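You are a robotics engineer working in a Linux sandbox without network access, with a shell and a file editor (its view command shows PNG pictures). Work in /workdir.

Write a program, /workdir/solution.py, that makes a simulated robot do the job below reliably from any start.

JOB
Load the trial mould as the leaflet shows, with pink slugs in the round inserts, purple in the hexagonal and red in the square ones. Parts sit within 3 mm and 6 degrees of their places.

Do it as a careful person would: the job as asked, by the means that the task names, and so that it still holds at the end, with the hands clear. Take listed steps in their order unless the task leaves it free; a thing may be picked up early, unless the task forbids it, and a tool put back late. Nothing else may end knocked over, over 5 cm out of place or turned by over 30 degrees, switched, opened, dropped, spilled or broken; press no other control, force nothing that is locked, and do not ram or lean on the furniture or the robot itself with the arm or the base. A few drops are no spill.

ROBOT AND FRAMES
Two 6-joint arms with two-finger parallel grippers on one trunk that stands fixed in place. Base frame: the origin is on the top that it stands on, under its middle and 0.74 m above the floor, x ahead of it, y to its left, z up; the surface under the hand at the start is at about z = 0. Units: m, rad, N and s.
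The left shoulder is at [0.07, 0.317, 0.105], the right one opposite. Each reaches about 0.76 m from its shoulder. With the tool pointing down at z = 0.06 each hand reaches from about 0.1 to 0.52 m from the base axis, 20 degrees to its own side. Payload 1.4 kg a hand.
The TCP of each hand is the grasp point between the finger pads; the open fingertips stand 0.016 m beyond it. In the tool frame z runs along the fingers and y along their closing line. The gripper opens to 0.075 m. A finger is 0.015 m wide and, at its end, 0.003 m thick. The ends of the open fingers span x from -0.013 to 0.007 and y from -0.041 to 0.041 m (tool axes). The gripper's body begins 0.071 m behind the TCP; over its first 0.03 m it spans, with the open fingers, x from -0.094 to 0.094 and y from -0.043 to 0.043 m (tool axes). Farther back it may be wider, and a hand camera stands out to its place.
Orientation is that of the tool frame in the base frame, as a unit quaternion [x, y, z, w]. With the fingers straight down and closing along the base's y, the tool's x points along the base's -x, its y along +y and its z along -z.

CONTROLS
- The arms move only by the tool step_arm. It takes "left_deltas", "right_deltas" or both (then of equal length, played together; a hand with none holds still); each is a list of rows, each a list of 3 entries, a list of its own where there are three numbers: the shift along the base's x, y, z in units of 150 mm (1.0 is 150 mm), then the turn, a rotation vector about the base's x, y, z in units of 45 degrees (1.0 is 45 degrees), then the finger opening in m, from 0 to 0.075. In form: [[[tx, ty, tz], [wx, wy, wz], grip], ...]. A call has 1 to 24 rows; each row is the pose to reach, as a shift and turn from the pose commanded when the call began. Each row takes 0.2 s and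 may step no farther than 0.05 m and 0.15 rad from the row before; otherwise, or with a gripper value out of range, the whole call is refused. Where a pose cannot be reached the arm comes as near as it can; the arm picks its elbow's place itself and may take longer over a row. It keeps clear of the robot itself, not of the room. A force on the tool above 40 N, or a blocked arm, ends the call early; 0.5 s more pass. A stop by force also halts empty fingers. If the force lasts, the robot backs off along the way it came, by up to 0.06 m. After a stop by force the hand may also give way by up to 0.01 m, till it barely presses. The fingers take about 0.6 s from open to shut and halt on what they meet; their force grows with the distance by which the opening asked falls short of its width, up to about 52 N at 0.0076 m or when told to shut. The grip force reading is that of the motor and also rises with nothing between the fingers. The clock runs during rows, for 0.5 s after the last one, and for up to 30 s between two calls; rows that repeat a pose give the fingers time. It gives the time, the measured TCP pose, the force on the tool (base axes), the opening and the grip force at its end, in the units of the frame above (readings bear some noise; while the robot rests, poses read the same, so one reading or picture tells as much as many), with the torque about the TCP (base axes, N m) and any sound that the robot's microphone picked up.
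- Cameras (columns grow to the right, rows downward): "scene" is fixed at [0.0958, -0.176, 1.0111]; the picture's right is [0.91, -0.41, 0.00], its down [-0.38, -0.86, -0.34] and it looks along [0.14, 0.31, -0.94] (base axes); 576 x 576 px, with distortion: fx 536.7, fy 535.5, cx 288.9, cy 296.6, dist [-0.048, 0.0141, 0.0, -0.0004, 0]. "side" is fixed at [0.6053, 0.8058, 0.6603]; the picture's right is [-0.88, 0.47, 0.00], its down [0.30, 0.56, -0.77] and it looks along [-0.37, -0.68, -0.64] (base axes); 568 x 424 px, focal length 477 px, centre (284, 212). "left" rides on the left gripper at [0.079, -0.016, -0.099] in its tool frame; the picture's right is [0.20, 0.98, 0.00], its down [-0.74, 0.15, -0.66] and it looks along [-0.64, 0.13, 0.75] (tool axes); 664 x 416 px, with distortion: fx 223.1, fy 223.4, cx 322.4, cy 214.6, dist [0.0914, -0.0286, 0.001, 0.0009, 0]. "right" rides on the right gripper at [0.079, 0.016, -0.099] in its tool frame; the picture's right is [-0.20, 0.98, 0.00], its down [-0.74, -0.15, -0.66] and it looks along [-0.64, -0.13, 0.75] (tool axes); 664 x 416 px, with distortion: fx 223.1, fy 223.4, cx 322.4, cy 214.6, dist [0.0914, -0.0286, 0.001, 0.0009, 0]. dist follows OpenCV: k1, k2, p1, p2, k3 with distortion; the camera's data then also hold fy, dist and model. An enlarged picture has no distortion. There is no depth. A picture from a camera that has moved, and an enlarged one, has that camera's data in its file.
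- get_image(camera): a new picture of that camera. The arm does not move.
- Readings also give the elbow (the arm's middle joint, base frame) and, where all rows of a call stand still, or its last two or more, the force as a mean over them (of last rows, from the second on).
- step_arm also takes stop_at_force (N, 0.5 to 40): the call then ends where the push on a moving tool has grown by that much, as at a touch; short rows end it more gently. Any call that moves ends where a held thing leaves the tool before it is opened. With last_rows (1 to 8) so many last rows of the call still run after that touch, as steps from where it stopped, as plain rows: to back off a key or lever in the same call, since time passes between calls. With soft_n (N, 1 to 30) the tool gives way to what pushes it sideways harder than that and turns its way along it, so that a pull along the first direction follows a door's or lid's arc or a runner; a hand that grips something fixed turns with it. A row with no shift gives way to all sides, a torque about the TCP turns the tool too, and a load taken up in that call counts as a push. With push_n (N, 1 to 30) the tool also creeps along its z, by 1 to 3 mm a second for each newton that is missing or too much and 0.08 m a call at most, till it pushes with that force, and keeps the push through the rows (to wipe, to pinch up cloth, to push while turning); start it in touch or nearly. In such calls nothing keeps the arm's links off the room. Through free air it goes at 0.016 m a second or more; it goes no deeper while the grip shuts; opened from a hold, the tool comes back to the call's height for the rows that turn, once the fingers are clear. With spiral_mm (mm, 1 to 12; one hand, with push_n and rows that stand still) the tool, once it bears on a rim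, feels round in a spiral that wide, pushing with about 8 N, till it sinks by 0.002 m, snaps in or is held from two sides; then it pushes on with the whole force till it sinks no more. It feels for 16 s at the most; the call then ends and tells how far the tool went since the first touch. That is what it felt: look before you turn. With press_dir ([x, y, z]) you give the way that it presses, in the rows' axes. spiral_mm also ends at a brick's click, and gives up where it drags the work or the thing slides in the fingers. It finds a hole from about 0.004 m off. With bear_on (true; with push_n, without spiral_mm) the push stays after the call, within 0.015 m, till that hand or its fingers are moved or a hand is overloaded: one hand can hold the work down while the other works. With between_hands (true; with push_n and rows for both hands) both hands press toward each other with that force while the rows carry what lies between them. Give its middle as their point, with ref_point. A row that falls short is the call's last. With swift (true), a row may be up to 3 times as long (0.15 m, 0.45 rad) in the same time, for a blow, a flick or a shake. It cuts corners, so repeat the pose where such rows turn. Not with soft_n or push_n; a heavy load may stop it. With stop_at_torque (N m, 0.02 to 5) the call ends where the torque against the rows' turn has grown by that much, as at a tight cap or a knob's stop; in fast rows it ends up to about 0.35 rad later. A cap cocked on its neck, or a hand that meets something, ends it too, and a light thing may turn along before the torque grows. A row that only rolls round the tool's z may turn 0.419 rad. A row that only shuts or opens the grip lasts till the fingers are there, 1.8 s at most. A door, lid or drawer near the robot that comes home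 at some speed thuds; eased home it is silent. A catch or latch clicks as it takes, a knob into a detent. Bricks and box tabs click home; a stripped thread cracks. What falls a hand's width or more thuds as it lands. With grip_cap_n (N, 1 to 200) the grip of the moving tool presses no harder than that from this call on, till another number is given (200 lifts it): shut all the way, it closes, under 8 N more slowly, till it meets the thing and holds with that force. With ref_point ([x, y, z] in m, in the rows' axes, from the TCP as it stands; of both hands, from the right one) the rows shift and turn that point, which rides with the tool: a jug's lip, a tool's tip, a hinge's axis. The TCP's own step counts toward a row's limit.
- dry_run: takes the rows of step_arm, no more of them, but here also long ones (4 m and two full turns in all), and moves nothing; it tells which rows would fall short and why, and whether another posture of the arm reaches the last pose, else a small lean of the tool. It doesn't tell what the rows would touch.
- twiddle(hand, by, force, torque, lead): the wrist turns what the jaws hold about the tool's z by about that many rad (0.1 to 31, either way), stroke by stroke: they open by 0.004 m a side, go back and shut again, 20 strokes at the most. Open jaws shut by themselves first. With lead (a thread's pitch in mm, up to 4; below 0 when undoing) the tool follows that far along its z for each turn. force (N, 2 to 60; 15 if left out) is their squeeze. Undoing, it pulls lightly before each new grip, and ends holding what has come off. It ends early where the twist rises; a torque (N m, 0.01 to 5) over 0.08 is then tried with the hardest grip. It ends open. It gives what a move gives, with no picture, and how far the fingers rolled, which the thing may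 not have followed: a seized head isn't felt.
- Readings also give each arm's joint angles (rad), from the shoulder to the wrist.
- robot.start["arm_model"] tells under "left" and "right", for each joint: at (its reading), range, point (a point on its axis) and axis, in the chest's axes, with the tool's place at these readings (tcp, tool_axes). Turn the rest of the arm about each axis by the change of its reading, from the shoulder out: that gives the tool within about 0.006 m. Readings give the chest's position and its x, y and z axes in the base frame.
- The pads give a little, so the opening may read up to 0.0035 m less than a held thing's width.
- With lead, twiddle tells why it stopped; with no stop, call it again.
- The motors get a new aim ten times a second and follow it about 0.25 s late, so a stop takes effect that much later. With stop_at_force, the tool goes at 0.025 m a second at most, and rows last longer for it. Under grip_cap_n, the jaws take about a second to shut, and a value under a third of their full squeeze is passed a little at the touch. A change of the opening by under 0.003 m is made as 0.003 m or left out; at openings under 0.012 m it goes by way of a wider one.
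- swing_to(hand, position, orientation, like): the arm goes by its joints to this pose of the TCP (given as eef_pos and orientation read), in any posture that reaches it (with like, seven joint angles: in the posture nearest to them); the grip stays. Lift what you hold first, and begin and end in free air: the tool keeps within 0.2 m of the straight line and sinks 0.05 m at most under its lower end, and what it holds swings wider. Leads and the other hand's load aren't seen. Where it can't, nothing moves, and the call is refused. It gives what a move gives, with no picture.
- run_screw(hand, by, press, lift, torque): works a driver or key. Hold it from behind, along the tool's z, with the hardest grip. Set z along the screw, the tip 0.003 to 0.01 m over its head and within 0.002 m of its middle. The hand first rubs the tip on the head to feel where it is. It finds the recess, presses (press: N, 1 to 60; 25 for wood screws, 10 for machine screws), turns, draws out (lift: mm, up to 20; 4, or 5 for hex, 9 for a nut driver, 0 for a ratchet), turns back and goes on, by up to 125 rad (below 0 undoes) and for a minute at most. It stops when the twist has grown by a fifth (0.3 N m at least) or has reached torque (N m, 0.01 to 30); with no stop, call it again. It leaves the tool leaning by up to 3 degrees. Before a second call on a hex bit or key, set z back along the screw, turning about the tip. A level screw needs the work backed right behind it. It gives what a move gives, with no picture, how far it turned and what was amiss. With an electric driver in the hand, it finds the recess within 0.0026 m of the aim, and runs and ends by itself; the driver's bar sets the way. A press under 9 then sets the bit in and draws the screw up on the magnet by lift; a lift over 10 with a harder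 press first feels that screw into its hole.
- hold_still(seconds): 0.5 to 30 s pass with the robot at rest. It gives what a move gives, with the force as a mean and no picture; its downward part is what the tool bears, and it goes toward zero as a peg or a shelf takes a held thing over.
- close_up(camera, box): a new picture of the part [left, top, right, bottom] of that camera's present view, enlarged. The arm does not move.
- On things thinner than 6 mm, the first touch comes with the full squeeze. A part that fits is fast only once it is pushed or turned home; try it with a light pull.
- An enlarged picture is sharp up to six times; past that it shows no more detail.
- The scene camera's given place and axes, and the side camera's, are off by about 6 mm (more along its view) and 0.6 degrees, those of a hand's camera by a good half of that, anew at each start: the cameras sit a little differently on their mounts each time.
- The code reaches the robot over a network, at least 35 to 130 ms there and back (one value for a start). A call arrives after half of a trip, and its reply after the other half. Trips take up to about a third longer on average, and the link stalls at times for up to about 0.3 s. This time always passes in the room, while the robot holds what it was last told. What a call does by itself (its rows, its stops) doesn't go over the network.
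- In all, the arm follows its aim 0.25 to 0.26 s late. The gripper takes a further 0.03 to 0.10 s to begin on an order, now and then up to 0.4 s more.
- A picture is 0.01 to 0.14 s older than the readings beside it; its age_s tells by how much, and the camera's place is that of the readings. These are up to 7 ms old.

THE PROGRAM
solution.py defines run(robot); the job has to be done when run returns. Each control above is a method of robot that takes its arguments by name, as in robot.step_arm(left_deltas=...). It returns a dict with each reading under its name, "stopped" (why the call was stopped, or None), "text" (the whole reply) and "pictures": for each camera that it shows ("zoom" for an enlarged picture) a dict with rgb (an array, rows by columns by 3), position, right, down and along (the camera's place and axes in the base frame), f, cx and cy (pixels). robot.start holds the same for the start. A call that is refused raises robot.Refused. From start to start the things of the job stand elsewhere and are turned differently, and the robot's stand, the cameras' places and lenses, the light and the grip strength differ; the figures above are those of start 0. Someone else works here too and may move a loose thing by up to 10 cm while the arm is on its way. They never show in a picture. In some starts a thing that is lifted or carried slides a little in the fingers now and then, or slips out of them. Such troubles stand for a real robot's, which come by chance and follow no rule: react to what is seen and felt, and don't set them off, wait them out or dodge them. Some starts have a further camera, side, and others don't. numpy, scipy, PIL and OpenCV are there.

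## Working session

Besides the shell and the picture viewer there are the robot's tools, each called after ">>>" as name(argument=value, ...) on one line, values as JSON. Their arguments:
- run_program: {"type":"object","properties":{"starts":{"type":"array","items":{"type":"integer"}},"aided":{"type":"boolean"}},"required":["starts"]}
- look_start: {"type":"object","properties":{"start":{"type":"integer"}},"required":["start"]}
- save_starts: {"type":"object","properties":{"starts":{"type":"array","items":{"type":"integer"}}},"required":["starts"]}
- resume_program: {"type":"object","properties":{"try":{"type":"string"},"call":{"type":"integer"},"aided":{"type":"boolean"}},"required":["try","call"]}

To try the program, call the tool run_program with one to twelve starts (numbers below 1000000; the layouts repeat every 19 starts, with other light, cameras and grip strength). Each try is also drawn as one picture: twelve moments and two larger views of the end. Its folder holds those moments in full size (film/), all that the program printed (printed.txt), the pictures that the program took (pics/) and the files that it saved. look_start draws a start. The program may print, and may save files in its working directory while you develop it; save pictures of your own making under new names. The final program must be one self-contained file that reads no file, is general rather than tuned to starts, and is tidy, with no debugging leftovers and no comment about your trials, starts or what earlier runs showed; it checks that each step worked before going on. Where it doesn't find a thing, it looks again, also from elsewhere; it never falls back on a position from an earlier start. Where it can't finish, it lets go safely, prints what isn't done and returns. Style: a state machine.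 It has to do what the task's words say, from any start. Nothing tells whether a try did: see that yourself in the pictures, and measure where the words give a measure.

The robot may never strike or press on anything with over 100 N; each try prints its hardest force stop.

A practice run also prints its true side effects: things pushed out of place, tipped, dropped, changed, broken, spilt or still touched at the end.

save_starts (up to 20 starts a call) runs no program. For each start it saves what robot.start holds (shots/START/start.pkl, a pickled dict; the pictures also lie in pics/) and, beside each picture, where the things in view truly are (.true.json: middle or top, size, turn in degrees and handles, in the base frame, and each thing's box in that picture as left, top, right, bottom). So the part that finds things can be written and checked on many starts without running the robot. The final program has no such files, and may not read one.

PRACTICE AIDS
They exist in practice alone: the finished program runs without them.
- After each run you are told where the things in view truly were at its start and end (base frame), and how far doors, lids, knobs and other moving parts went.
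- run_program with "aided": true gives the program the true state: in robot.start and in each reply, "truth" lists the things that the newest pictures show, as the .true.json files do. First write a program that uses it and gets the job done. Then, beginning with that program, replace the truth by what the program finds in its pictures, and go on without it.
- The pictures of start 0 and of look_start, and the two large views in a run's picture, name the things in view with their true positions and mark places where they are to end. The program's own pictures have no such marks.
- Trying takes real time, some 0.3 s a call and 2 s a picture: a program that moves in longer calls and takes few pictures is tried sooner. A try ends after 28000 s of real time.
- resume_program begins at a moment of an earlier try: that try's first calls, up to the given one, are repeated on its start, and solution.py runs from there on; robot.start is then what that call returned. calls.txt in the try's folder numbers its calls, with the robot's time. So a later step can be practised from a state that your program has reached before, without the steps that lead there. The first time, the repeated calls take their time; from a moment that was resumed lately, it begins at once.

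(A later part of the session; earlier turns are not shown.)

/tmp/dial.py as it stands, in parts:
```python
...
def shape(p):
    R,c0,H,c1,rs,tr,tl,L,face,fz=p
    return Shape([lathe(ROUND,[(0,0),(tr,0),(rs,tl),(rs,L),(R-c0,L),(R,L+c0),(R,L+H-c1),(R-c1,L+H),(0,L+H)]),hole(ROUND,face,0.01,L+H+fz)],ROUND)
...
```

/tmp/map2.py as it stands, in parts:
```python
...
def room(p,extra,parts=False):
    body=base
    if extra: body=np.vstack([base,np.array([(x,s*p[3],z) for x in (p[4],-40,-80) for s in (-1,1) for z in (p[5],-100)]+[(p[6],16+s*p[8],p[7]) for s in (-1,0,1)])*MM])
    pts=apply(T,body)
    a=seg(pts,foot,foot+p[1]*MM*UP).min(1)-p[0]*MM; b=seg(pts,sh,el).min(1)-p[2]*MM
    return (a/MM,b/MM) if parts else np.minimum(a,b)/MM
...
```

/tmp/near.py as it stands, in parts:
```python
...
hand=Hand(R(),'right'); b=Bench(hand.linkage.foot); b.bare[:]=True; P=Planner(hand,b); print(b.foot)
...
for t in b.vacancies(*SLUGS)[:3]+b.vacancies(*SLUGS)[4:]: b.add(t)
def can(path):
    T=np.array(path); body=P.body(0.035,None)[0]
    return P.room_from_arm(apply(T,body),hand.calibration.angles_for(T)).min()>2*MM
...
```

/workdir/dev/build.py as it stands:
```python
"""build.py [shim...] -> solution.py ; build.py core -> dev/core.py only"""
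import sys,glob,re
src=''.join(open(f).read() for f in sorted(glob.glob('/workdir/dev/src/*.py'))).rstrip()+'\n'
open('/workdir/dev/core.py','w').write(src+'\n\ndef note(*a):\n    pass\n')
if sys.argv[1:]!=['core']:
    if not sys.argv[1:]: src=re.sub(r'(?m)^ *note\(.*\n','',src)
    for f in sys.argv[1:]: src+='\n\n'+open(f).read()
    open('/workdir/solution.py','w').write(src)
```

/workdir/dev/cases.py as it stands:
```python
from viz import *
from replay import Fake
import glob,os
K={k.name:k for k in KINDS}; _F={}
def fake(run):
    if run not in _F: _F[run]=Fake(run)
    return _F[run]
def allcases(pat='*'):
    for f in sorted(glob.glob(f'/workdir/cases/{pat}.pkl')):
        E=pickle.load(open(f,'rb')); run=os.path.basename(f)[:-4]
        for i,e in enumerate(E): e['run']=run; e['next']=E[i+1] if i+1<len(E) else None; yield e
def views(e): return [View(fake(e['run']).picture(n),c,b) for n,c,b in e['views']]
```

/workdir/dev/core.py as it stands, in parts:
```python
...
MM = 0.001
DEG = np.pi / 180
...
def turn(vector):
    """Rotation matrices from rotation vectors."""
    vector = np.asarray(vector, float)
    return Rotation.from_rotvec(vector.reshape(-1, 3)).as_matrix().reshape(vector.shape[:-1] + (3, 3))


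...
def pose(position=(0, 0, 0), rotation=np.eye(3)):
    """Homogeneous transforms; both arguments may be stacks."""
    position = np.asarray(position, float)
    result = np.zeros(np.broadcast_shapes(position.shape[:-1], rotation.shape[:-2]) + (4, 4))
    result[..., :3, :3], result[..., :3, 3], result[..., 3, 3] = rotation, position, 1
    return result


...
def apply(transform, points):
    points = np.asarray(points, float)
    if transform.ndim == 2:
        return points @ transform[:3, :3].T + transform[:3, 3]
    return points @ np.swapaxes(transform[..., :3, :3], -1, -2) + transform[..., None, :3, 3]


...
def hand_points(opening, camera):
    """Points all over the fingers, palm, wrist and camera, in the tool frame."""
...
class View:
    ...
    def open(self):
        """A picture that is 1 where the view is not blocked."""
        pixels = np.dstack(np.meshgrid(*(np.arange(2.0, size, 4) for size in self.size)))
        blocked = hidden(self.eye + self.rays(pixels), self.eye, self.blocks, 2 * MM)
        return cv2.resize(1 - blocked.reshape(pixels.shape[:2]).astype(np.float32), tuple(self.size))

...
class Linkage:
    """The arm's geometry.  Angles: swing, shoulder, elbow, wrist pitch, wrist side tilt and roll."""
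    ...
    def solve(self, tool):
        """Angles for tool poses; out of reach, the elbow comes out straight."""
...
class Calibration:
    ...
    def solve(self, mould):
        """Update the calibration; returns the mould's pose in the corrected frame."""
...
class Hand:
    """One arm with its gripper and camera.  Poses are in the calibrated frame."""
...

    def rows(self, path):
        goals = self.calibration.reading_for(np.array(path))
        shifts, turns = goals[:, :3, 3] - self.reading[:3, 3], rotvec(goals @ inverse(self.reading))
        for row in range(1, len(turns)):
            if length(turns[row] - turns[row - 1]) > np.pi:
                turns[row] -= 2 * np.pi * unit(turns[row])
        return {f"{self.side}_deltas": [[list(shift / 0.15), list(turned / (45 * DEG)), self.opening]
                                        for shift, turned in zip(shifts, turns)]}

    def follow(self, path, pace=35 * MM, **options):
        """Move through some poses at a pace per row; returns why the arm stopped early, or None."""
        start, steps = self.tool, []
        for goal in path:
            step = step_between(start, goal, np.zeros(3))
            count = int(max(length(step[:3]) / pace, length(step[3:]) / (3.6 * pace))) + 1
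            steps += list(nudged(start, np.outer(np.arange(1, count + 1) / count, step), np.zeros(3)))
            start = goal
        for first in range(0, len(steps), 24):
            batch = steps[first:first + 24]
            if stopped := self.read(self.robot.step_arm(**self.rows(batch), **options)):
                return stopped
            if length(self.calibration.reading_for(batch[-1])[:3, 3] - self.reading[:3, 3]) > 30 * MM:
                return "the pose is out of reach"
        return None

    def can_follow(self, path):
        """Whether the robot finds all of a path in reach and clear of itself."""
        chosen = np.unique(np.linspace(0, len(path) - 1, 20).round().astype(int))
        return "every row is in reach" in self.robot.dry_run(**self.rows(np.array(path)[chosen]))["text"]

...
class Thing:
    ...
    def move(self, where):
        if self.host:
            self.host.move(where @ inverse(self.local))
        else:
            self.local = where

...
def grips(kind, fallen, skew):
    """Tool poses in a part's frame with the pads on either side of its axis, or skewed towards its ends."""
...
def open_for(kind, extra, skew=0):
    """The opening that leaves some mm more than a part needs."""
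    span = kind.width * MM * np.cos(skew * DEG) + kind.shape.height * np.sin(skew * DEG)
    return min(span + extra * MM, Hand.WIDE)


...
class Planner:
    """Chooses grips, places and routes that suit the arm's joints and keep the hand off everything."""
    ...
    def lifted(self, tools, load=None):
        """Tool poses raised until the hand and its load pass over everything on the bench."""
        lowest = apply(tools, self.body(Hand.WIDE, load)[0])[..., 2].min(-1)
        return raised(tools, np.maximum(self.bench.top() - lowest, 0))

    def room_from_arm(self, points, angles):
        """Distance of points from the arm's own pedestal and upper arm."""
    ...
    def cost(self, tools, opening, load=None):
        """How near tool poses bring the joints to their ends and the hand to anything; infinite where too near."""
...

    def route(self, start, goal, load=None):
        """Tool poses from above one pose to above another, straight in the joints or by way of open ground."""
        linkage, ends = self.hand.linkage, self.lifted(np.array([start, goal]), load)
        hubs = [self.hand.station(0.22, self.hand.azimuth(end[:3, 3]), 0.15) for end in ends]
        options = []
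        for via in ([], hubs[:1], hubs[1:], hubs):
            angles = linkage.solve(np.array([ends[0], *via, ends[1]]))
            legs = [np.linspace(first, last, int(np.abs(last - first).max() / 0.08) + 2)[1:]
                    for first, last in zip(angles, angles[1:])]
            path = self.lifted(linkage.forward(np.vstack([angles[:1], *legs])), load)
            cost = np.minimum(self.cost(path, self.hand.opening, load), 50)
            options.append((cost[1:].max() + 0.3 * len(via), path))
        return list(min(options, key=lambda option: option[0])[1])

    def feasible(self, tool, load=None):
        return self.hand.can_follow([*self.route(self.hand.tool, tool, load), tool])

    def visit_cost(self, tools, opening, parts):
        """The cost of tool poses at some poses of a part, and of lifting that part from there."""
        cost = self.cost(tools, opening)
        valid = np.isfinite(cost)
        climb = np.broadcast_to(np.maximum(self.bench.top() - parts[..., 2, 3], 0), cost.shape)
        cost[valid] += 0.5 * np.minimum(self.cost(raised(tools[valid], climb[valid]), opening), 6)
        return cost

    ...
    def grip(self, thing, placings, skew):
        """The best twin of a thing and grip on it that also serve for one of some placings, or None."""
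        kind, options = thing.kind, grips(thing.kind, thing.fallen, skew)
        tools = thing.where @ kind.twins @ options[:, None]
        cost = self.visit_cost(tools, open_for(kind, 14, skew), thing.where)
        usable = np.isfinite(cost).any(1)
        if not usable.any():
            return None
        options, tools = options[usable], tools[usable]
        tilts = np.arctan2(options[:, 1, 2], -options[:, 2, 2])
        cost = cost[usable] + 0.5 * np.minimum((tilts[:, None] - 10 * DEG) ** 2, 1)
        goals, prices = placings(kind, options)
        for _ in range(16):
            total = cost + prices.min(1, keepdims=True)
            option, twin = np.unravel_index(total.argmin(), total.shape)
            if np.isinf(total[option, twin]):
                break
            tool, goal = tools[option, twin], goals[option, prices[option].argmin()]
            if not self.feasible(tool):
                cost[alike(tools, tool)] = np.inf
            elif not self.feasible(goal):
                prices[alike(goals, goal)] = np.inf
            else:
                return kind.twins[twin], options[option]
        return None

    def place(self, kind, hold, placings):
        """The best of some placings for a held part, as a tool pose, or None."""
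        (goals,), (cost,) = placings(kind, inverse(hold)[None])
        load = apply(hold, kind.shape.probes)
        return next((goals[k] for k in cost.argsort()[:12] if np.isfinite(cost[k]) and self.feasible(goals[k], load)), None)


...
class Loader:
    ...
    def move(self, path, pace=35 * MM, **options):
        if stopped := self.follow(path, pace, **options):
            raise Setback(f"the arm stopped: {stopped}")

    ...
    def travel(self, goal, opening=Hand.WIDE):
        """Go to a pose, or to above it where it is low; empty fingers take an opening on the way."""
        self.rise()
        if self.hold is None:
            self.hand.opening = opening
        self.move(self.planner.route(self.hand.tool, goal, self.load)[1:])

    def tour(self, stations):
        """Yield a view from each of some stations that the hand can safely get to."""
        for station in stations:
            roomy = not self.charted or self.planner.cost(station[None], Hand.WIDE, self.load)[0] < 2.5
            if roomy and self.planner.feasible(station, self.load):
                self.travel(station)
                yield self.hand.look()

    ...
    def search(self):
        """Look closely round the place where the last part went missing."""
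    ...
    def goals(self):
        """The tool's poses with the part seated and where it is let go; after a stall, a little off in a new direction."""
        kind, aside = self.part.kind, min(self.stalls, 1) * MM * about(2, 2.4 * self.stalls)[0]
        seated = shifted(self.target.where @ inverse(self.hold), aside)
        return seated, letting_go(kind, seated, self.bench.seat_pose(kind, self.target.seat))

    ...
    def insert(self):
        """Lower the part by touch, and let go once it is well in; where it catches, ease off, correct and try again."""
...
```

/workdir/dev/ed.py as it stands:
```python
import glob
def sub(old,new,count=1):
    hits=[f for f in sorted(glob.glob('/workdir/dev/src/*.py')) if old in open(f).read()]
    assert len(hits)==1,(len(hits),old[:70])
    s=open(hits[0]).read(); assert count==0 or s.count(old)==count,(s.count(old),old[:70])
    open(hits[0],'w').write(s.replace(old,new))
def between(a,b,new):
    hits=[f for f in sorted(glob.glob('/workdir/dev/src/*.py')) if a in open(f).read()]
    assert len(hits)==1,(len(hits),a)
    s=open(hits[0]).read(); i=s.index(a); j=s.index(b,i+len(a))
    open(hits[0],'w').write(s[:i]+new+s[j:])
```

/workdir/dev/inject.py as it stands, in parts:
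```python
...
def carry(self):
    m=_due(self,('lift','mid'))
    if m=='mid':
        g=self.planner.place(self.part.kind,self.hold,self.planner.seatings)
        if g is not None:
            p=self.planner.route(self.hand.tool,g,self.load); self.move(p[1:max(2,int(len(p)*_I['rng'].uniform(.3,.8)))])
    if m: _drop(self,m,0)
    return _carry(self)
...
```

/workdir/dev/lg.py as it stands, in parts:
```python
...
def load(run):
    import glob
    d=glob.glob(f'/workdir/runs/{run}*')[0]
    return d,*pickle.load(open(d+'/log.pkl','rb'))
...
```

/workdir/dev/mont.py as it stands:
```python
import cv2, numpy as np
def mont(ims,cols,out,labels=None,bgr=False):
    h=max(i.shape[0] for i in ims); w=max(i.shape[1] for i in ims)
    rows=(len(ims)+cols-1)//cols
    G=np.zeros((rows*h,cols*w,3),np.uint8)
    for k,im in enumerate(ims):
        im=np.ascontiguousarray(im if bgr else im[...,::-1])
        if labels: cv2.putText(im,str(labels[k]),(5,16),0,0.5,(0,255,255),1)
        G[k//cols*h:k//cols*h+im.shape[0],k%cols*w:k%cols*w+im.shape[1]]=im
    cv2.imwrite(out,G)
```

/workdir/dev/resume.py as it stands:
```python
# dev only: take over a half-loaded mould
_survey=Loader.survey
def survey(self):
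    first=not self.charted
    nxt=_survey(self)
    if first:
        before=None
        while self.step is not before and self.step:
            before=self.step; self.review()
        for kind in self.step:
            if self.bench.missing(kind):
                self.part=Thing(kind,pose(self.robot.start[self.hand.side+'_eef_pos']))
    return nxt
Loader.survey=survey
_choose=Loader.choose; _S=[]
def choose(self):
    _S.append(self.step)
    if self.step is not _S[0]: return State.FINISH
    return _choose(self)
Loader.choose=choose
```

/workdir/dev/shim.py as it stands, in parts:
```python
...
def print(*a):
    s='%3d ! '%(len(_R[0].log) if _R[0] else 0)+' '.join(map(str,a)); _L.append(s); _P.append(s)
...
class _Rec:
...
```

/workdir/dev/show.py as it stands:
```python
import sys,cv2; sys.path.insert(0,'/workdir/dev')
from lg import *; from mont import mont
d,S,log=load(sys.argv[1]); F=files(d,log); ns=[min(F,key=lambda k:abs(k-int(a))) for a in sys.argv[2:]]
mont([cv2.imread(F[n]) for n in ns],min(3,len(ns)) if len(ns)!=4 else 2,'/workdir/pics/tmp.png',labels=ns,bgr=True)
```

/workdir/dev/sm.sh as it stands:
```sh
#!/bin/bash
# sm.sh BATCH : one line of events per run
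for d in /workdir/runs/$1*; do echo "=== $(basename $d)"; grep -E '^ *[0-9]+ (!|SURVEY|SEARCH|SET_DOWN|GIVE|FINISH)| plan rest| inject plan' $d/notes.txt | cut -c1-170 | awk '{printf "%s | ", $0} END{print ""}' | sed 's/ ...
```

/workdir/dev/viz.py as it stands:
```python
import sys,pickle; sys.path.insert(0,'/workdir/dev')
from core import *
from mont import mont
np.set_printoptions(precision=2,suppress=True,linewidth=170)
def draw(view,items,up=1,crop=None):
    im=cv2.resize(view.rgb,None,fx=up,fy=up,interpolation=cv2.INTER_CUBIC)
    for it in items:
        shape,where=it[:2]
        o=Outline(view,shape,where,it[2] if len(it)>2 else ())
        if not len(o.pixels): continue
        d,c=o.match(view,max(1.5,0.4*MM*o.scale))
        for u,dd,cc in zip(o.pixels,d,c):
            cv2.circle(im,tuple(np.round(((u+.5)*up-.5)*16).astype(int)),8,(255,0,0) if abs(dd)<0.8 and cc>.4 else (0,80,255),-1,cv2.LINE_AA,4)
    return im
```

```bash
cd /workdir; python - <<'E'
import sys; sys.path.insert(0,'/workdir/dev')
from lg import *
M=[load(r)[1]['arm_model'] for r in ('016_start201','016_start202')]
import numpy as np
print(np.abs(np.array(M[0]['right']['point'])-np.array(M[1]['right']['point'])).max())
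open('/workdir/dev/resume.py','a').write('''
_MODEL=%r
_init=_Rec.__init__
def _ini(s,robot):
    _init(s,robot); s.start=dict(robot.start); s.start.setdefault('arm_model',_MODEL)
    s.start['pictures']={c:robot.get_image(camera=c)['pictures'][c] for c in ('scene','left','right')}
_Rec.__init__=_ini
'''%M[0])
E
cat dev/lg.py | head -20; python dev/build.py dev/shim.py dev/resume.py
```

```text
0.00020000000000003348
import pickle,sys,numpy as np
def load(run):
    import glob
    d=glob.glob(f'/workdir/runs/{run}*')[0]
    return d,*pickle.load(open(d+'/log.pkl','rb'))
if __name__=='__main__':
    d,S,log=load(sys.argv[1])
    for n in range(int(sys.argv[2]),int(sys.argv[3])+1):
        name,kw,r=log[n-1]
        if isinstance(r,str): print(n,name,'REFUSED',r); continue
        sd=[k for k in kw if k.endswith('_deltas')]
        if name=='step_arm':
            s=sd[0][:-7]; rows=kw[sd[0]]
            print(n,len(rows),np.round(np.array(rows[-1][0])*150,1),np.round(np.array(rows[-1][1])*45,1),'g%.0f'%(rows[-1][2]*1e3),{k:v for k,v in kw.items() if k not in sd},'->',np.round(np.array(r[s+'_eef_pos'])*1e3,1),r[s+'_contact_force'],r[s+'_grip_width'],r['stopped'] or '')
        elif name=='dry_run': print(n,'dry',r['text'][:200])
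        else: print(n,name)
def files(d,log):
    import glob,os
    fs=sorted((f for f in glob.glob(d+'/pics/*.png') if not os.path.basename(f).startswith('000')),key=lambda f:int(os.path.basename(f).split('_')[0]))
    ns=[n+1 for n,(name,kw,r) in enumerate(log) if not isinstance(r,str) and r.get('pictures')]
```

>>> resume_program(try="016_start202", call=496, aided=true)

```text
start 202: the program ran to its end; ended at 1769 s after 974 calls; force stops 0; side effects: none; picture: runs/020_start202/film.png
truly, at the start (base frame, m): mould base middle [0.228, -0.36, 0.014], turned -96.0 degrees; round insert middle [0.164, -0.194, 0.014], turned -72.0 degrees; silicone slug middle [0.175, -0.654, 0.015], turned -96.0 degrees; hexagonal insert middle [0.182, -0.099, 0.014], turned -56.0 degrees; round insert middle [0.272, -0.068, 0.014], turned -77.0 degrees; silicone slug middle [0.231, -0.606, 0.015], turned -96.0 degrees; silicone slug middle [0.187, -0.546, 0.015], turned -96.0 degrees; square insert middle [0.291, -0.125, 0.014], turned -95.0 degrees; silicone slug middle [0.224, -0.659, 0.015], turned -96.0 degrees; square insert middle [0.081, -0.151, 0.014], turned -127.0 degrees; silicone slug middle [0.181, -0.6, 0.015], turned -96.0 degrees; guide pin middle [0.435, -0.017, 0.041], turned -102.0 degrees; hexagonal insert middle [0.356, -0.292, 0.014], turned -63.0 degrees; guide pin middle [0.425, -0.064, 0.041], turned -102.0 degrees; guide pin middle [0.414, -0.111, 0.041], turned -102.0 degrees; guide pin middle [0.404, -0.158, 0.041], turned -102.0 degrees
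truly, at the end (base frame, m): mould base middle [0.228, -0.36, 0.014], turned -96.0 degrees; round insert middle [0.206, -0.308, 0.028], turned -109.0 degrees; silicone slug middle [0.261, -0.313, 0.041], turned -23.0 degrees; hexagonal insert middle [0.2, -0.358, 0.028], turned -156.0 degrees; round insert middle [0.261, -0.314, 0.028], turned -134.0 degrees; silicone slug middle [0.256, -0.364, 0.041], turned -56.0 degrees; silicone slug middle [0.13, -0.365, 0.009], turned -101.0 degrees; square insert middle [0.251, -0.413, 0.028], turned -96.0 degrees; silicone slug middle [0.251, -0.414, 0.041], turned -74.0 degrees; square insert middle [0.195, -0.407, 0.028], turned 174.0 degrees; silicone slug middle [0.195, -0.407, 0.041], turned -59.0 degrees; guide pin middle [0.435, -0.017, 0.041], turned -102.0 degrees; hexagonal insert middle [0.256, -0.364, 0.028], turned -96.0 degrees; guide pin middle [0.425, -0.064, 0.041], turned -102.0 degrees; guide pin middle [0.414, -0.111, 0.041], turned -102.0 degrees; guide pin middle [0.404, -0.158, 0.041], turned -102.0 degrees
971 calls, 2062 s, 14 remarks
236 ! CHOOSE: the fingers cannot get at any of the parts
309 ! CHOOSE: the fingers cannot get at any of the parts
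377 ! CHOOSE: the fingers cannot get at any of the parts
459 ! CHOOSE: the fingers cannot get at any of the parts
970 ! Not done: 4 x guide pin
970 ! Not done: 1 x lid
970 ! Not done: 1 x thermometer
```

>>> resume_program(try="016_start201", call=497, aided=true)

```text
start 201: the program ran to its end; ended at 1566 s after 816 calls; force stops 0; side effects: none; picture: runs/021_start201/film.png
truly, at the start (base frame, m): mould base middle [0.215, -0.36, 0.014], turned -84.0 degrees; round insert middle [0.179, -0.152, 0.014], turned -66.0 degrees; silicone slug middle [0.128, -0.666, 0.015], turned -87.0 degrees; hexagonal insert middle [0.115, -0.047, 0.014], turned -107.0 degrees; round insert middle [0.266, -0.017, 0.014], turned -64.0 degrees; silicone slug middle [0.176, -0.609, 0.015], turned -87.0 degrees; silicone slug middle [0.123, -0.558, 0.015], turned -87.0 degrees; square insert middle [0.273, -0.117, 0.014], turned -90.0 degrees; silicone slug middle [0.178, -0.663, 0.015], turned -87.0 degrees; square insert middle [0.124, -0.118, 0.014], turned -73.0 degrees; silicone slug middle [0.126, -0.612, 0.015], turned -87.0 degrees; guide pin middle [0.394, -0.05, 0.041], turned -103.0 degrees; hexagonal insert middle [0.367, -0.315, 0.014], turned -103.0 degrees; guide pin middle [0.383, -0.097, 0.041], turned -103.0 degrees; guide pin middle [0.372, -0.144, 0.041], turned -103.0 degrees; guide pin middle [0.362, -0.191, 0.041], turned -103.0 degrees
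truly, at the end (base frame, m): mould base middle [0.215, -0.36, 0.014], turned -84.0 degrees; round insert middle [0.182, -0.314, 0.028], turned 76.0 degrees; silicone slug middle [0.236, -0.308, 0.041], turned -51.0 degrees; hexagonal insert middle [0.188, -0.363, 0.028], turned 36.0 degrees; round insert middle [0.237, -0.308, 0.028], turned -137.0 degrees; silicone slug middle [0.242, -0.357, 0.041], turned -50.0 degrees; silicone slug middle [0.122, -0.558, 0.015], turned -87.0 degrees; square insert middle [0.249, -0.407, 0.028], turned -174.0 degrees; silicone slug middle [0.248, -0.407, 0.041], turned -42.0 degrees; square insert middle [0.193, -0.413, 0.028], turned 96.0 degrees; silicone slug middle [0.192, -0.412, 0.041], turned -80.0 degrees; guide pin middle [0.394, -0.05, 0.041], turned -103.0 degrees; hexagonal insert middle [0.243, -0.357, 0.028], turned -144.0 degrees; guide pin middle [0.383, -0.097, 0.041], turned -103.0 degrees; guide pin middle [0.372, -0.144, 0.041], turned -103.0 degrees; guide pin middle [0.362, -0.191, 0.041], turned -103.0 degrees
813 calls, 1421 s, 5 remarks
811 ! Not done: 1 x pink slug
811 ! Not done: 1 x purple slug
811 ! Not done: 4 x guide pin
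811 ! Not done: 1 x lid
811 ! Not done: 1 x thermometer
```

```bash
cd /workdir; bash dev/sm.sh 020; bash dev/sm.sh 021; grep "purple" runs/020_start202/notes.txt | grep -v inspect | head -12;  python - <<'E'
import sys; sys.path.insert(0,'/workdir/dev')
from lg import *
d,S,log=load('020_start202')
for n in range(150,237):
    name,kw,r=log[n-1]
    if name=='dry_run': print(n,len(kw['right_deltas']),r['text'][28:230] if not isinstance(r,str) else r)
E
grep "pink" runs/021_start201/notes.txt | grep -v inspect | grep -v "c0.00" | head -40
```

```text
=== 020_start202
 26 SURVEY t=29 | 172 SEARCH purple slug t=241 | 236 ! CHOOSE: the fingers cannot get at any of the parts | 255 SURVEY t=452 | 309 ! CHOOSE: the fingers cannot get at any of the parts | 330 SEARCH purple slug t=631 | 377 ! CHOOSE: the fingers cannot get at any of the parts | 397 SURVEY t=780 | 459 ! CHOOSE: the fingers cannot get at any of the parts | 479 SEARCH purple slug t=986 | 524 ! CHOOSE: the fingers cannot get at any of the parts | 544 SURVEY t=1116 | 587 SEARCH purple slug t=1191 | 642 ! CHOOSE: the fingers cannot get at any of the parts | 662 SURVEY t=1330 | 726 ! CHOOSE: the fingers cannot get at any of the parts | 746 SEARCH purple slug t=1550 | 800 ! CHOOSE: the fingers cannot get at any of the parts | 820 SURVEY t=1715 | 874 ! CHOOSE: the fingers cannot get at any of the parts | 894 SEARCH purple slug t=1906 | 949 ! CHOOSE: the fingers cannot get at any of the parts | 970 GIVE_UP purple slug t=2059 | 970 FINISH purple slug t=2059 | 970 ! Not done: 1 x purple slug | 970 ! Not done: 4 x guide pin | 970 ! Not done: 1 x lid | 970 ! Not done: 1 x thermometer | 
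=== 021_start201
 26 SURVEY t=42 | 189 SEARCH pink slug t=276 | 241 SURVEY t=369 | 302 SEARCH pink slug t=468 | 354 SURVEY t=570 | 412 SEARCH pink slug t=708 | 465 SURVEY t=812 | 515 SEARCH pink slug t=888 | 567 SURVEY t=985 | 645 SEARCH pink slug t=1146 | 697 SURVEY t=1238 | 759 SEARCH pink slug t=1343 | 811 GIVE_UP pink slug t=1417 | 811 FINISH pink slug t=1417 | 811 ! Not done: 1 x pink slug | 811 ! Not done: 1 x purple slug | 811 ! Not done: 4 x guide pin | 811 ! Not done: 1 x lid | 811 ! Not done: 1 x thermometer | 
 32  recognise purple slug q0.35 s0.75 c0.88 at(257 -370 28.7|0.1)
 33  recognise purple slug q0.25 s0.76 c0.80 at(132 -368 0.0|0.1)
 49  recognise purple slug q0.66 s0.81 c0.88 at(255 -368 29.0|0.3)
 50  recognise purple slug q0.25 s0.73 c0.88 at(132 -368 -0.2|0.2)
 63  recognise purple slug q0.68 s0.84 c0.87 at(254 -367 29.2|0.5)
 64  recognise purple slug q0.25 s0.71 c0.98 at(130 -369 -0.5|0.3)
117  recognise purple slug q0.28 s0.95 c0.79 at(259 -367 30.3|0.1)
128  recognise purple slug q0.68 s0.84 c0.83 at(256 -366 28.8|0.1)
172 SEARCH purple slug t=241
176  recognise purple slug q0.44 s0.45 c0.00 at(195 -374 37.2|88.8)
177  recognise purple slug q0.90 s0.78 c0.98 at(117 -366 9.1|90.5)
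178  recognise purple slug q0.82 s0.49 c1.00 at(254 -367 29.3|0.3)
153 3 
168 10 
173 10 
179 10 
184 18 
189 10 
194 8 
199 13 
204 13 
209 13 
214 20 
220 20 
225 20  row 17, 18, 19, 20 (row 17: the arm would meet the robot's body; short by 0.002 m and 0.14 rad; no clear posture reaches the last pose from here; it does with the tool turned by [-0.052, 0.262, 0.017] 
226 14  row 12, 13, 14 (row 12: the arm would meet the robot's body; short by 0.004 m and 0.052 rad; no clear posture reaches the last pose from here)
227 14  row 13, 14 (row 13: the arm would meet the robot's body; short by 0.007 m and 0.105 rad; no clear posture reaches the last pose from here)
228 13  row 11, 12, 13 (row 11: the arm would meet the robot's body; short by 0.005 m and 0.052 rad; no clear posture reaches the last pose from here)
229 15  row 14, 15 (row 14: the arm would meet the robot's body; short by 0.005 m and 0.105 rad; no clear posture reaches the last pose from here)
230 12  row 10, 11, 12 (row 10: the arm would meet the robot's body; short by 0.005 m and 0.07 rad; no clear posture reaches the last pose from here)
231 12  row 10, 11, 12 (row 10: the arm would meet the robot's body; short by 0.007 m and 0.07 rad; no clear posture reaches the last pose from here)
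232 5  row 4, 5 (row 4: the arm would meet the robot's body; short by 0.014 m and 0.035 rad; no clear posture reaches the last pose from here; it does with the tool turned by [0.052, 0.524, -0.017] rad about 
233 6  row 5, 6 (row 5: the arm would meet the robot's body; short by 0.007 m and 0.035 rad; no clear posture reaches the last pose from here)
234 8  row 8 (row 8: the arm would meet the robot's body; short by 0.082 m and 0.07 rad; no clear posture reaches the last pose from here; it does with the tool turned by [0.384, 0.314, -0.157] rad about the 
235 20  row 20 (row 20: the arm would meet the robot's body; short by 0.068 m and 0.14 rad; no clear posture reaches the last pose from here)
236 9  row 9 (row 9: the arm would meet the robot's body; short by 0.073 m and 0.087 rad; no clear posture reaches the last pose from here; it does with the tool turned by [0.367, 0.314, -0.192] rad about the
 34  recognise pink slug q0.44 s0.80 c0.33 at(227 -309 27.8|0.1)
 57  recognise pink slug q0.41 s0.80 c0.27 at(229 -308 28.9|0.2)
 76  recognise pink slug q0.44 s0.37 c0.69 at(227 -308 27.1|0.0)
110  recognise pink slug q0.17 s0.80 c0.04 at(630 -98 1.2|0.1)
125  recognise pink slug q0.68 s0.86 c0.81 at(224 -305 29.0|0.2)
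189 SEARCH pink slug t=276
194  recognise pink slug q0.87 s0.50 c0.65 at(223 -308 30.8|0.4)
199  recognise pink slug q0.88 s0.51 c1.00 at(223 -308 30.5|0.2)
204  recognise pink slug q0.89 s0.50 c0.32 at(222 -308 30.4|0.5)
209  recognise pink slug q0.90 s0.51 c0.27 at(223 -307 30.6|0.3)
214  recognise pink slug q0.87 s0.51 c1.00 at(223 -307 30.7|0.5)
219  recognise pink slug q0.89 s0.51 c0.26 at(222 -308 30.6|0.5)
224  recognise pink slug q0.84 s0.51 c0.98 at(223 -307 30.5|0.5)
229  recognise pink slug q0.89 s0.51 c0.31 at(222 -308 30.7|0.2)
235  recognise pink slug q0.91 s1.00 c1.00 at(224 -306 31.2|0.3)
241  recognise pink slug q0.93 s0.50 c0.99 at(224 -307 31.4|1.0)
247  recognise pink slug q0.88 s0.50 c0.35 at(223 -307 30.1|0.1)
258  recognise pink slug q0.90 s0.50 c0.27 at(223 -308 30.8|0.2)
267  recognise pink slug q0.67 s0.24 c0.22 at(235 -309 36.9|90.0)
278  recognise pink slug q0.11 s0.85 c0.03 at(616 -83 1.5|0.0)
283  recognise pink slug q0.22 s0.84 c0.02 at(594 -258 1.4|0.0)
297  recognise pink slug q0.85 s0.50 c1.00 at(223 -307 29.8|0.1)
302 SEARCH pink slug t=468
307  recognise pink slug q0.88 s0.50 c0.51 at(223 -308 31.0|0.4)
312  recognise pink slug q0.88 s0.50 c1.00 at(223 -308 30.5|0.3)
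317  recognise pink slug q0.88 s0.51 c0.34 at(222 -307 31.1|1.0)
322  recognise pink slug q0.90 s0.51 c0.24 at(223 -307 31.3|1.1)
327  recognise pink slug q0.86 s0.51 c1.00 at(223 -307 30.9|0.5)
332  recognise pink slug q0.89 s0.50 c0.29 at(222 -308 30.6|0.5)
337  recognise pink slug q0.83 s0.51 c1.00 at(223 -307 30.4|0.4)
342  recognise pink slug q0.89 s0.51 c0.31 at(222 -309 30.6|0.3)
348  recognise pink slug q0.90 s0.51 c1.00 at(224 -306 31.1|1.3)
354  recognise pink slug q0.93 s0.51 c0.98 at(224 -308 31.4|1.4)
361  recognise pink slug q0.88 s0.51 c1.00 at(223 -308 31.3|0.8)
368  recognise pink slug q0.85 s0.50 c0.39 at(223 -309 30.3|0.5)
385  recognise pink slug q0.89 s0.49 c0.53 at(224 -311 30.2|0.2)
395  recognise pink slug q0.92 s0.52 c0.86 at(225 -309 30.7|0.1)
402  recognise pink slug q0.49 s0.81 c0.01 at(605 -73 4.9|62.1)
412  recognise pink slug q0.89 s0.48 c1.00 at(224 -307 31.1|0.4)
412 SEARCH pink slug t=708
```

```bash
cd /workdir; cat > /tmp/dr.py <<'E'
import sys,re; sys.path.insert(0,'/workdir/dev')
from viz import *
from lg import *
d,S,log=load('020_start202'); L=Linkage(S['arm_model']['right'],S['chest position'])
class H: linkage=L
P=Planner(H,None); cam=np.array([79,16,-99])*MM
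for n in range(220,237):
    name,kw,r=log[n-1]
    if name=='step_arm': cur=pose(r['right_eef_pos'],Rotation.from_quat(r['right_orientation']).as_matrix())
    if name=='dry_run' and n>220:
        rows=kw['right_deltas']; T=np.array([pose(cur[:3,3]+np.array(a)*.15,turn(np.array(b)*45*DEG)@cur[:3,:3]) for a,b,g in rows]); k=int(re.search(r'\(row (\d+)',r['text'])[1])-1
        A=L.solve(T); out=[]
        for op in (0.075,0.036):
            body=hand_points(op,cam); room=P.room_from_arm(apply(T,body),A); out.append((room.min(1)[[k-1,k,-1]]*1000,body[room[k].argmin()]*1000))
        print(n,rows[0][2],k,len(rows),T[k,:3,3]*1000,A[k],*out[0],*out[1])
E
python /tmp/dr.py; python dev/show.py 021_start201 198 203 233 234 239 240
```

```text
225 0.075 16 20 [ 125.08 -361.61  114.12] [-0.55 -0.49  2.25  1.47  0.01  0.48] [  1.45  -1.96 -13.48] [ 6.  40.3 16. ] [  1.45   5.1  -10.58] [ 6.  20.8 16. ]
226 0.075 11 14 [ 133.63 -374.35  110.75] [-1.25 -0.29  2.23  1.49  0.14 -0.56] [ 2.08 -1.3  -3.44] [  6.  -40.3  16. ] [18.5  14.39 11.2 ] [  6.  -20.8  16. ]
227 0.075 12 14 [ 130.59 -373.03  108.59] [-1.3  -0.2   2.22  1.5   0.18 -0.44] [-1.02 -4.   -3.24] [  6.  -40.3  16. ] [14.57 10.78 11.4 ] [  6.  -20.8  16. ]
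228 0.075 10 13 [ 134.1  -373.35  111.21] [-1.21 -0.37  2.24  1.47  0.11 -0.62] [ 2.49 -1.29 -3.64] [  6.  -40.3  16. ] [19.17 14.55  7.79] [  6.  -20.8  16. ]
229 0.075 13 15 [ 130.53 -374.8   107.89] [-1.33 -0.12  2.21  1.52  0.21 -0.4 ] [-0.98 -3.21 -3.02] [  6.  -40.3  16. ] [14.45 11.52 11.59] [  6.  -20.8  16. ]
230 0.075 9 12 [ 134.63 -372.35  111.6 ] [-1.17 -0.44  2.25  1.45  0.08 -0.68] [ 3.02 -1.23 -5.21] [  6.  -40.3  16. ] [19.96 14.78  1.55] [  6.  -20.8  16. ]
231 0.075 9 12 [ 134.82 -370.94  111.57] [-1.11 -0.51  2.27  1.44  0.04 -0.74] [  2.65  -1.56 -11.01] [  6.  -40.3  16. ] [19.69 14.5  -4.47] [  6.  -20.8  16. ]
232 0.075 3 5 [ 134.22 -367.88  110.26] [-0.97 -0.64  2.3   1.52 -0.12 -1.5 ] [  9.79  -6.21 -21.23] [ -5.  -38.9  16. ] [28.55 12.92 -7.05] [ -5.  -19.4  16. ]
233 0.075 4 6 [ 139.67 -371.41  110.14] [-0.82 -0.64  2.29  1.52 -0.2  -1.65] [  9.16   0.26 -17.68] [ -5.  -38.9  16. ] [28.04 19.42 -6.11] [ -9.55 -19.87  11.  ]
234 0.075 7 8 [ 133.98 -365.05   21.36] [-0.68 -0.58  2.63  1.22 -0.28 -1.8 ] [  8.38 -13.8  -13.8 ] [  5.3 -63.9 -55. ] [27.57 -6.46 -6.46] [-41. -43. -71.]
235 0.075 19 20 [ 125.79 -373.33   20.36] [-1.32 -0.46  2.62  1.28  0.5   2.05] [ 18.84 -20.64 -20.64] [  5.3  63.9 -55. ] [36.69 -5.31 -5.31] [-41.  43. -71.]
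236 0.075 8 9 [ 130.8  -363.4    20.88] [-0.55 -0.55  2.63  1.26 -0.34 -1.94] [ 15.15 -14.62 -14.62] [-48.  -47.5 -24. ] [34.33 -9.06 -9.06] [-41. -43. -71.]
```

View /workdir/pics/tmp.png

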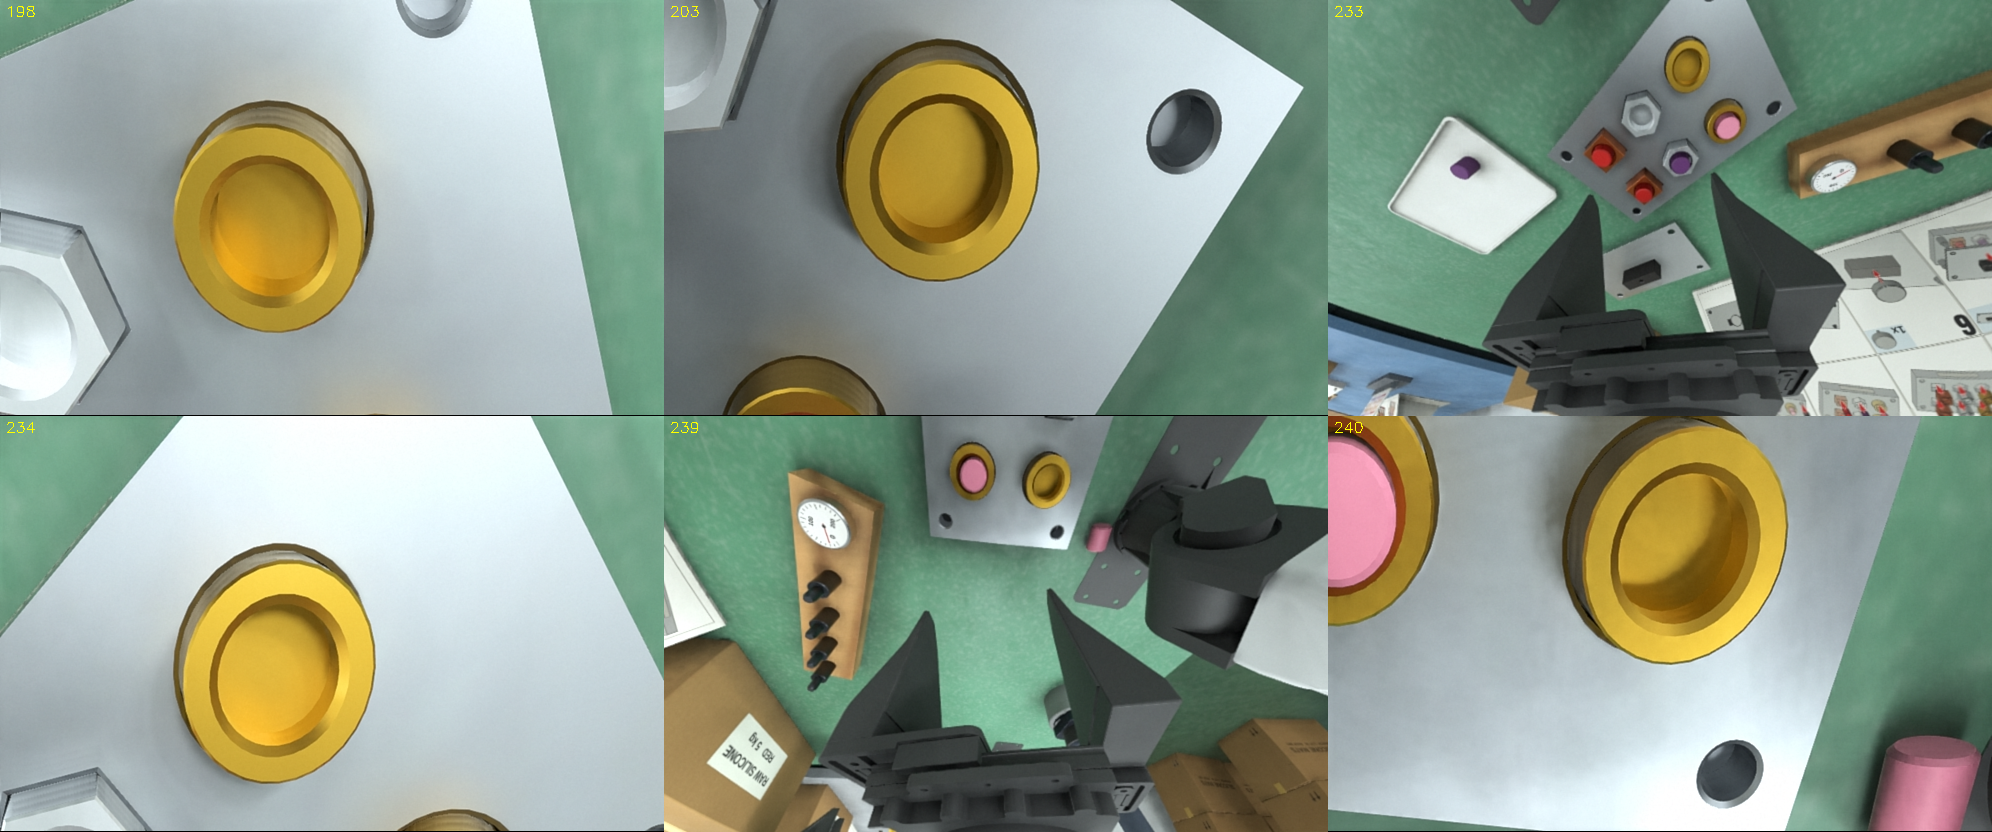

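```bash
cd /workdir; cat > /tmp/e7.py <<'E'
import sys; sys.path.insert(0,'/workdir/dev')
from ed import *
sub('''    def rows(self, path):''','''    def rows(self, path, opening):''')
sub('''list(turned / (45 * DEG)), self.opening]''','''list(turned / (45 * DEG)), opening]''')
sub('''self.robot.step_arm(**self.rows(batch), **options)''','''self.robot.step_arm(**self.rows(batch, self.opening), **options)''')
sub('''    def can_follow(self, path):''','''    def can_follow(self, path, opening):''')
sub('''self.rows(np.array(path)[chosen]))''','''self.rows(np.array(path)[chosen], opening))''')
sub('''    def route(self, start, goal, load=None):
        """Tool poses from above one pose to above another, straight in the joints or by way of open ground."""
        linkage, ends = self.hand.linkage, self.lifted(np.array([start, goal]), load)''','''    def route(self, goal, opening, load=None):
        """Tool poses from above the present one to above another, straight in the joints or by way of open ground."""
        linkage, ends = self.hand.linkage, self.lifted(np.array([self.hand.tool, goal]), load)''')
sub('''self.cost(path, self.hand.opening, load)''','''self.cost(path, opening, load)''')
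sub('''    def feasible(self, tool, load=None):
        return self.hand.can_follow([*self.route(self.hand.tool, tool, load), tool])''','''    def feasible(self, tool, opening, load=None):
        return self.hand.can_follow([*self.route(tool, opening, load), tool], opening)''')
sub('''        kind, options = thing.kind, grips(thing.kind, thing.fallen, skew)
''','''        kind, options, opening = thing.kind, grips(thing.kind, thing.fallen, skew), open_for(thing.kind, 14, skew)
''')
sub('''self.visit_cost(tools, open_for(kind, 14, skew), thing.where)''','''self.visit_cost(tools, opening, thing.where)''')
sub('''if not self.feasible(tool):''','''if not self.feasible(tool, opening):''')
sub('''elif not self.feasible(goal):''','''elif not self.feasible(goal, opening):''')
sub('''        load = apply(hold, kind.shape.probes)
        return next((goals[k] for k in cost.argsort()[:12] if np.isfinite(cost[k]) and self.feasible(goals[k], load)), None)''','''        opening, load = open_for(kind, 9), apply(hold, kind.shape.probes)
        best = [goals[k] for k in cost.argsort()[:12] if np.isfinite(cost[k])]
        return next((goal for goal in best if self.feasible(goal, opening, load)), None)''')
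sub('''self.move(self.planner.route(self.hand.tool, goal, self.load)[1:])''','''self.move(self.planner.route(goal, max(self.hand.opening, self.hand.width * (self.hold is not None)), self.load)[1:])''')
sub('''        if self.hold is None:
            self.hand.opening = opening
        self.move(self.planner.route(goal, max(self.hand.opening, self.hand.width * (self.hold is not None)), self.load)[1:])''','''        if self.hold is None:
            self.hand.opening = opening
        self.move(self.planner.route(goal, opening if self.hold is None else self.hand.width, self.load)[1:])''')
sub('''self.planner.feasible(station, self.load)''','''self.planner.feasible(station, Hand.WIDE, self.load)''')
E
python /tmp/e7.py; sed -i 's/self.planner.route(self.hand.tool,g,self.load)/self.planner.route(g,self.hand.width,self.load)/' dev/inject.py; python dev/build.py core; grep -n "route(\|feasible(\|rows(" dev/core.py; sed -i 's/def can(path):/def can(path,op):/; s/P.body(0.035,None)/P.body(op,None)/; s/for x,y in ((0.130,-0.365),.*/for x,y in ((0.125,-0.366),):/' /tmp/near.py; python /tmp/near.py
```

```text
746:    def rows(self, path, opening):
765:            if stopped := self.read(self.robot.step_arm(**self.rows(batch, self.opening), **options)):
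774:        return "every row is in reach" in self.robot.dry_run(**self.rows(np.array(path)[chosen], opening))["text"]
1145:    def route(self, goal, opening, load=None):
1159:    def feasible(self, tool, opening, load=None):
1160:        return self.hand.can_follow([*self.route(tool, opening, load), tool], opening)
1209:            if not self.feasible(tool, opening):
1211:            elif not self.feasible(goal, opening):
1222:        return next((goal for goal in best if self.feasible(goal, opening, load)), None)
1325:        self.move(self.planner.route(goal, opening if self.hold is None else self.hand.width, self.load)[1:])
1331:            if roomy and self.planner.feasible(station, Hand.WIDE, self.load):
[ 0.06 -0.3   0.  ]
[0.228, -0.36, 0.014] -96.0
0.125 -0.366 r93 gap38 0 (90, 10, np.float64(1.5)) 25.0s
0.125 -0.366 r93 gap38 30 (0, 15, np.float64(3.3)) 1.6s
0.125 -0.366 r93 gap38 60 (0, 30, np.float64(1.7)) 0.4s
0.125 -0.366 r93 gap38 90 (0, 30, np.float64(1.9)) 0.3s
0.125 -0.366 r93 gap38 120 (50, 25, np.float64(1.4)) 4.4s
0.125 -0.366 r93 gap38 150 (90, 30, np.float64(2.3)) 26.9s
```

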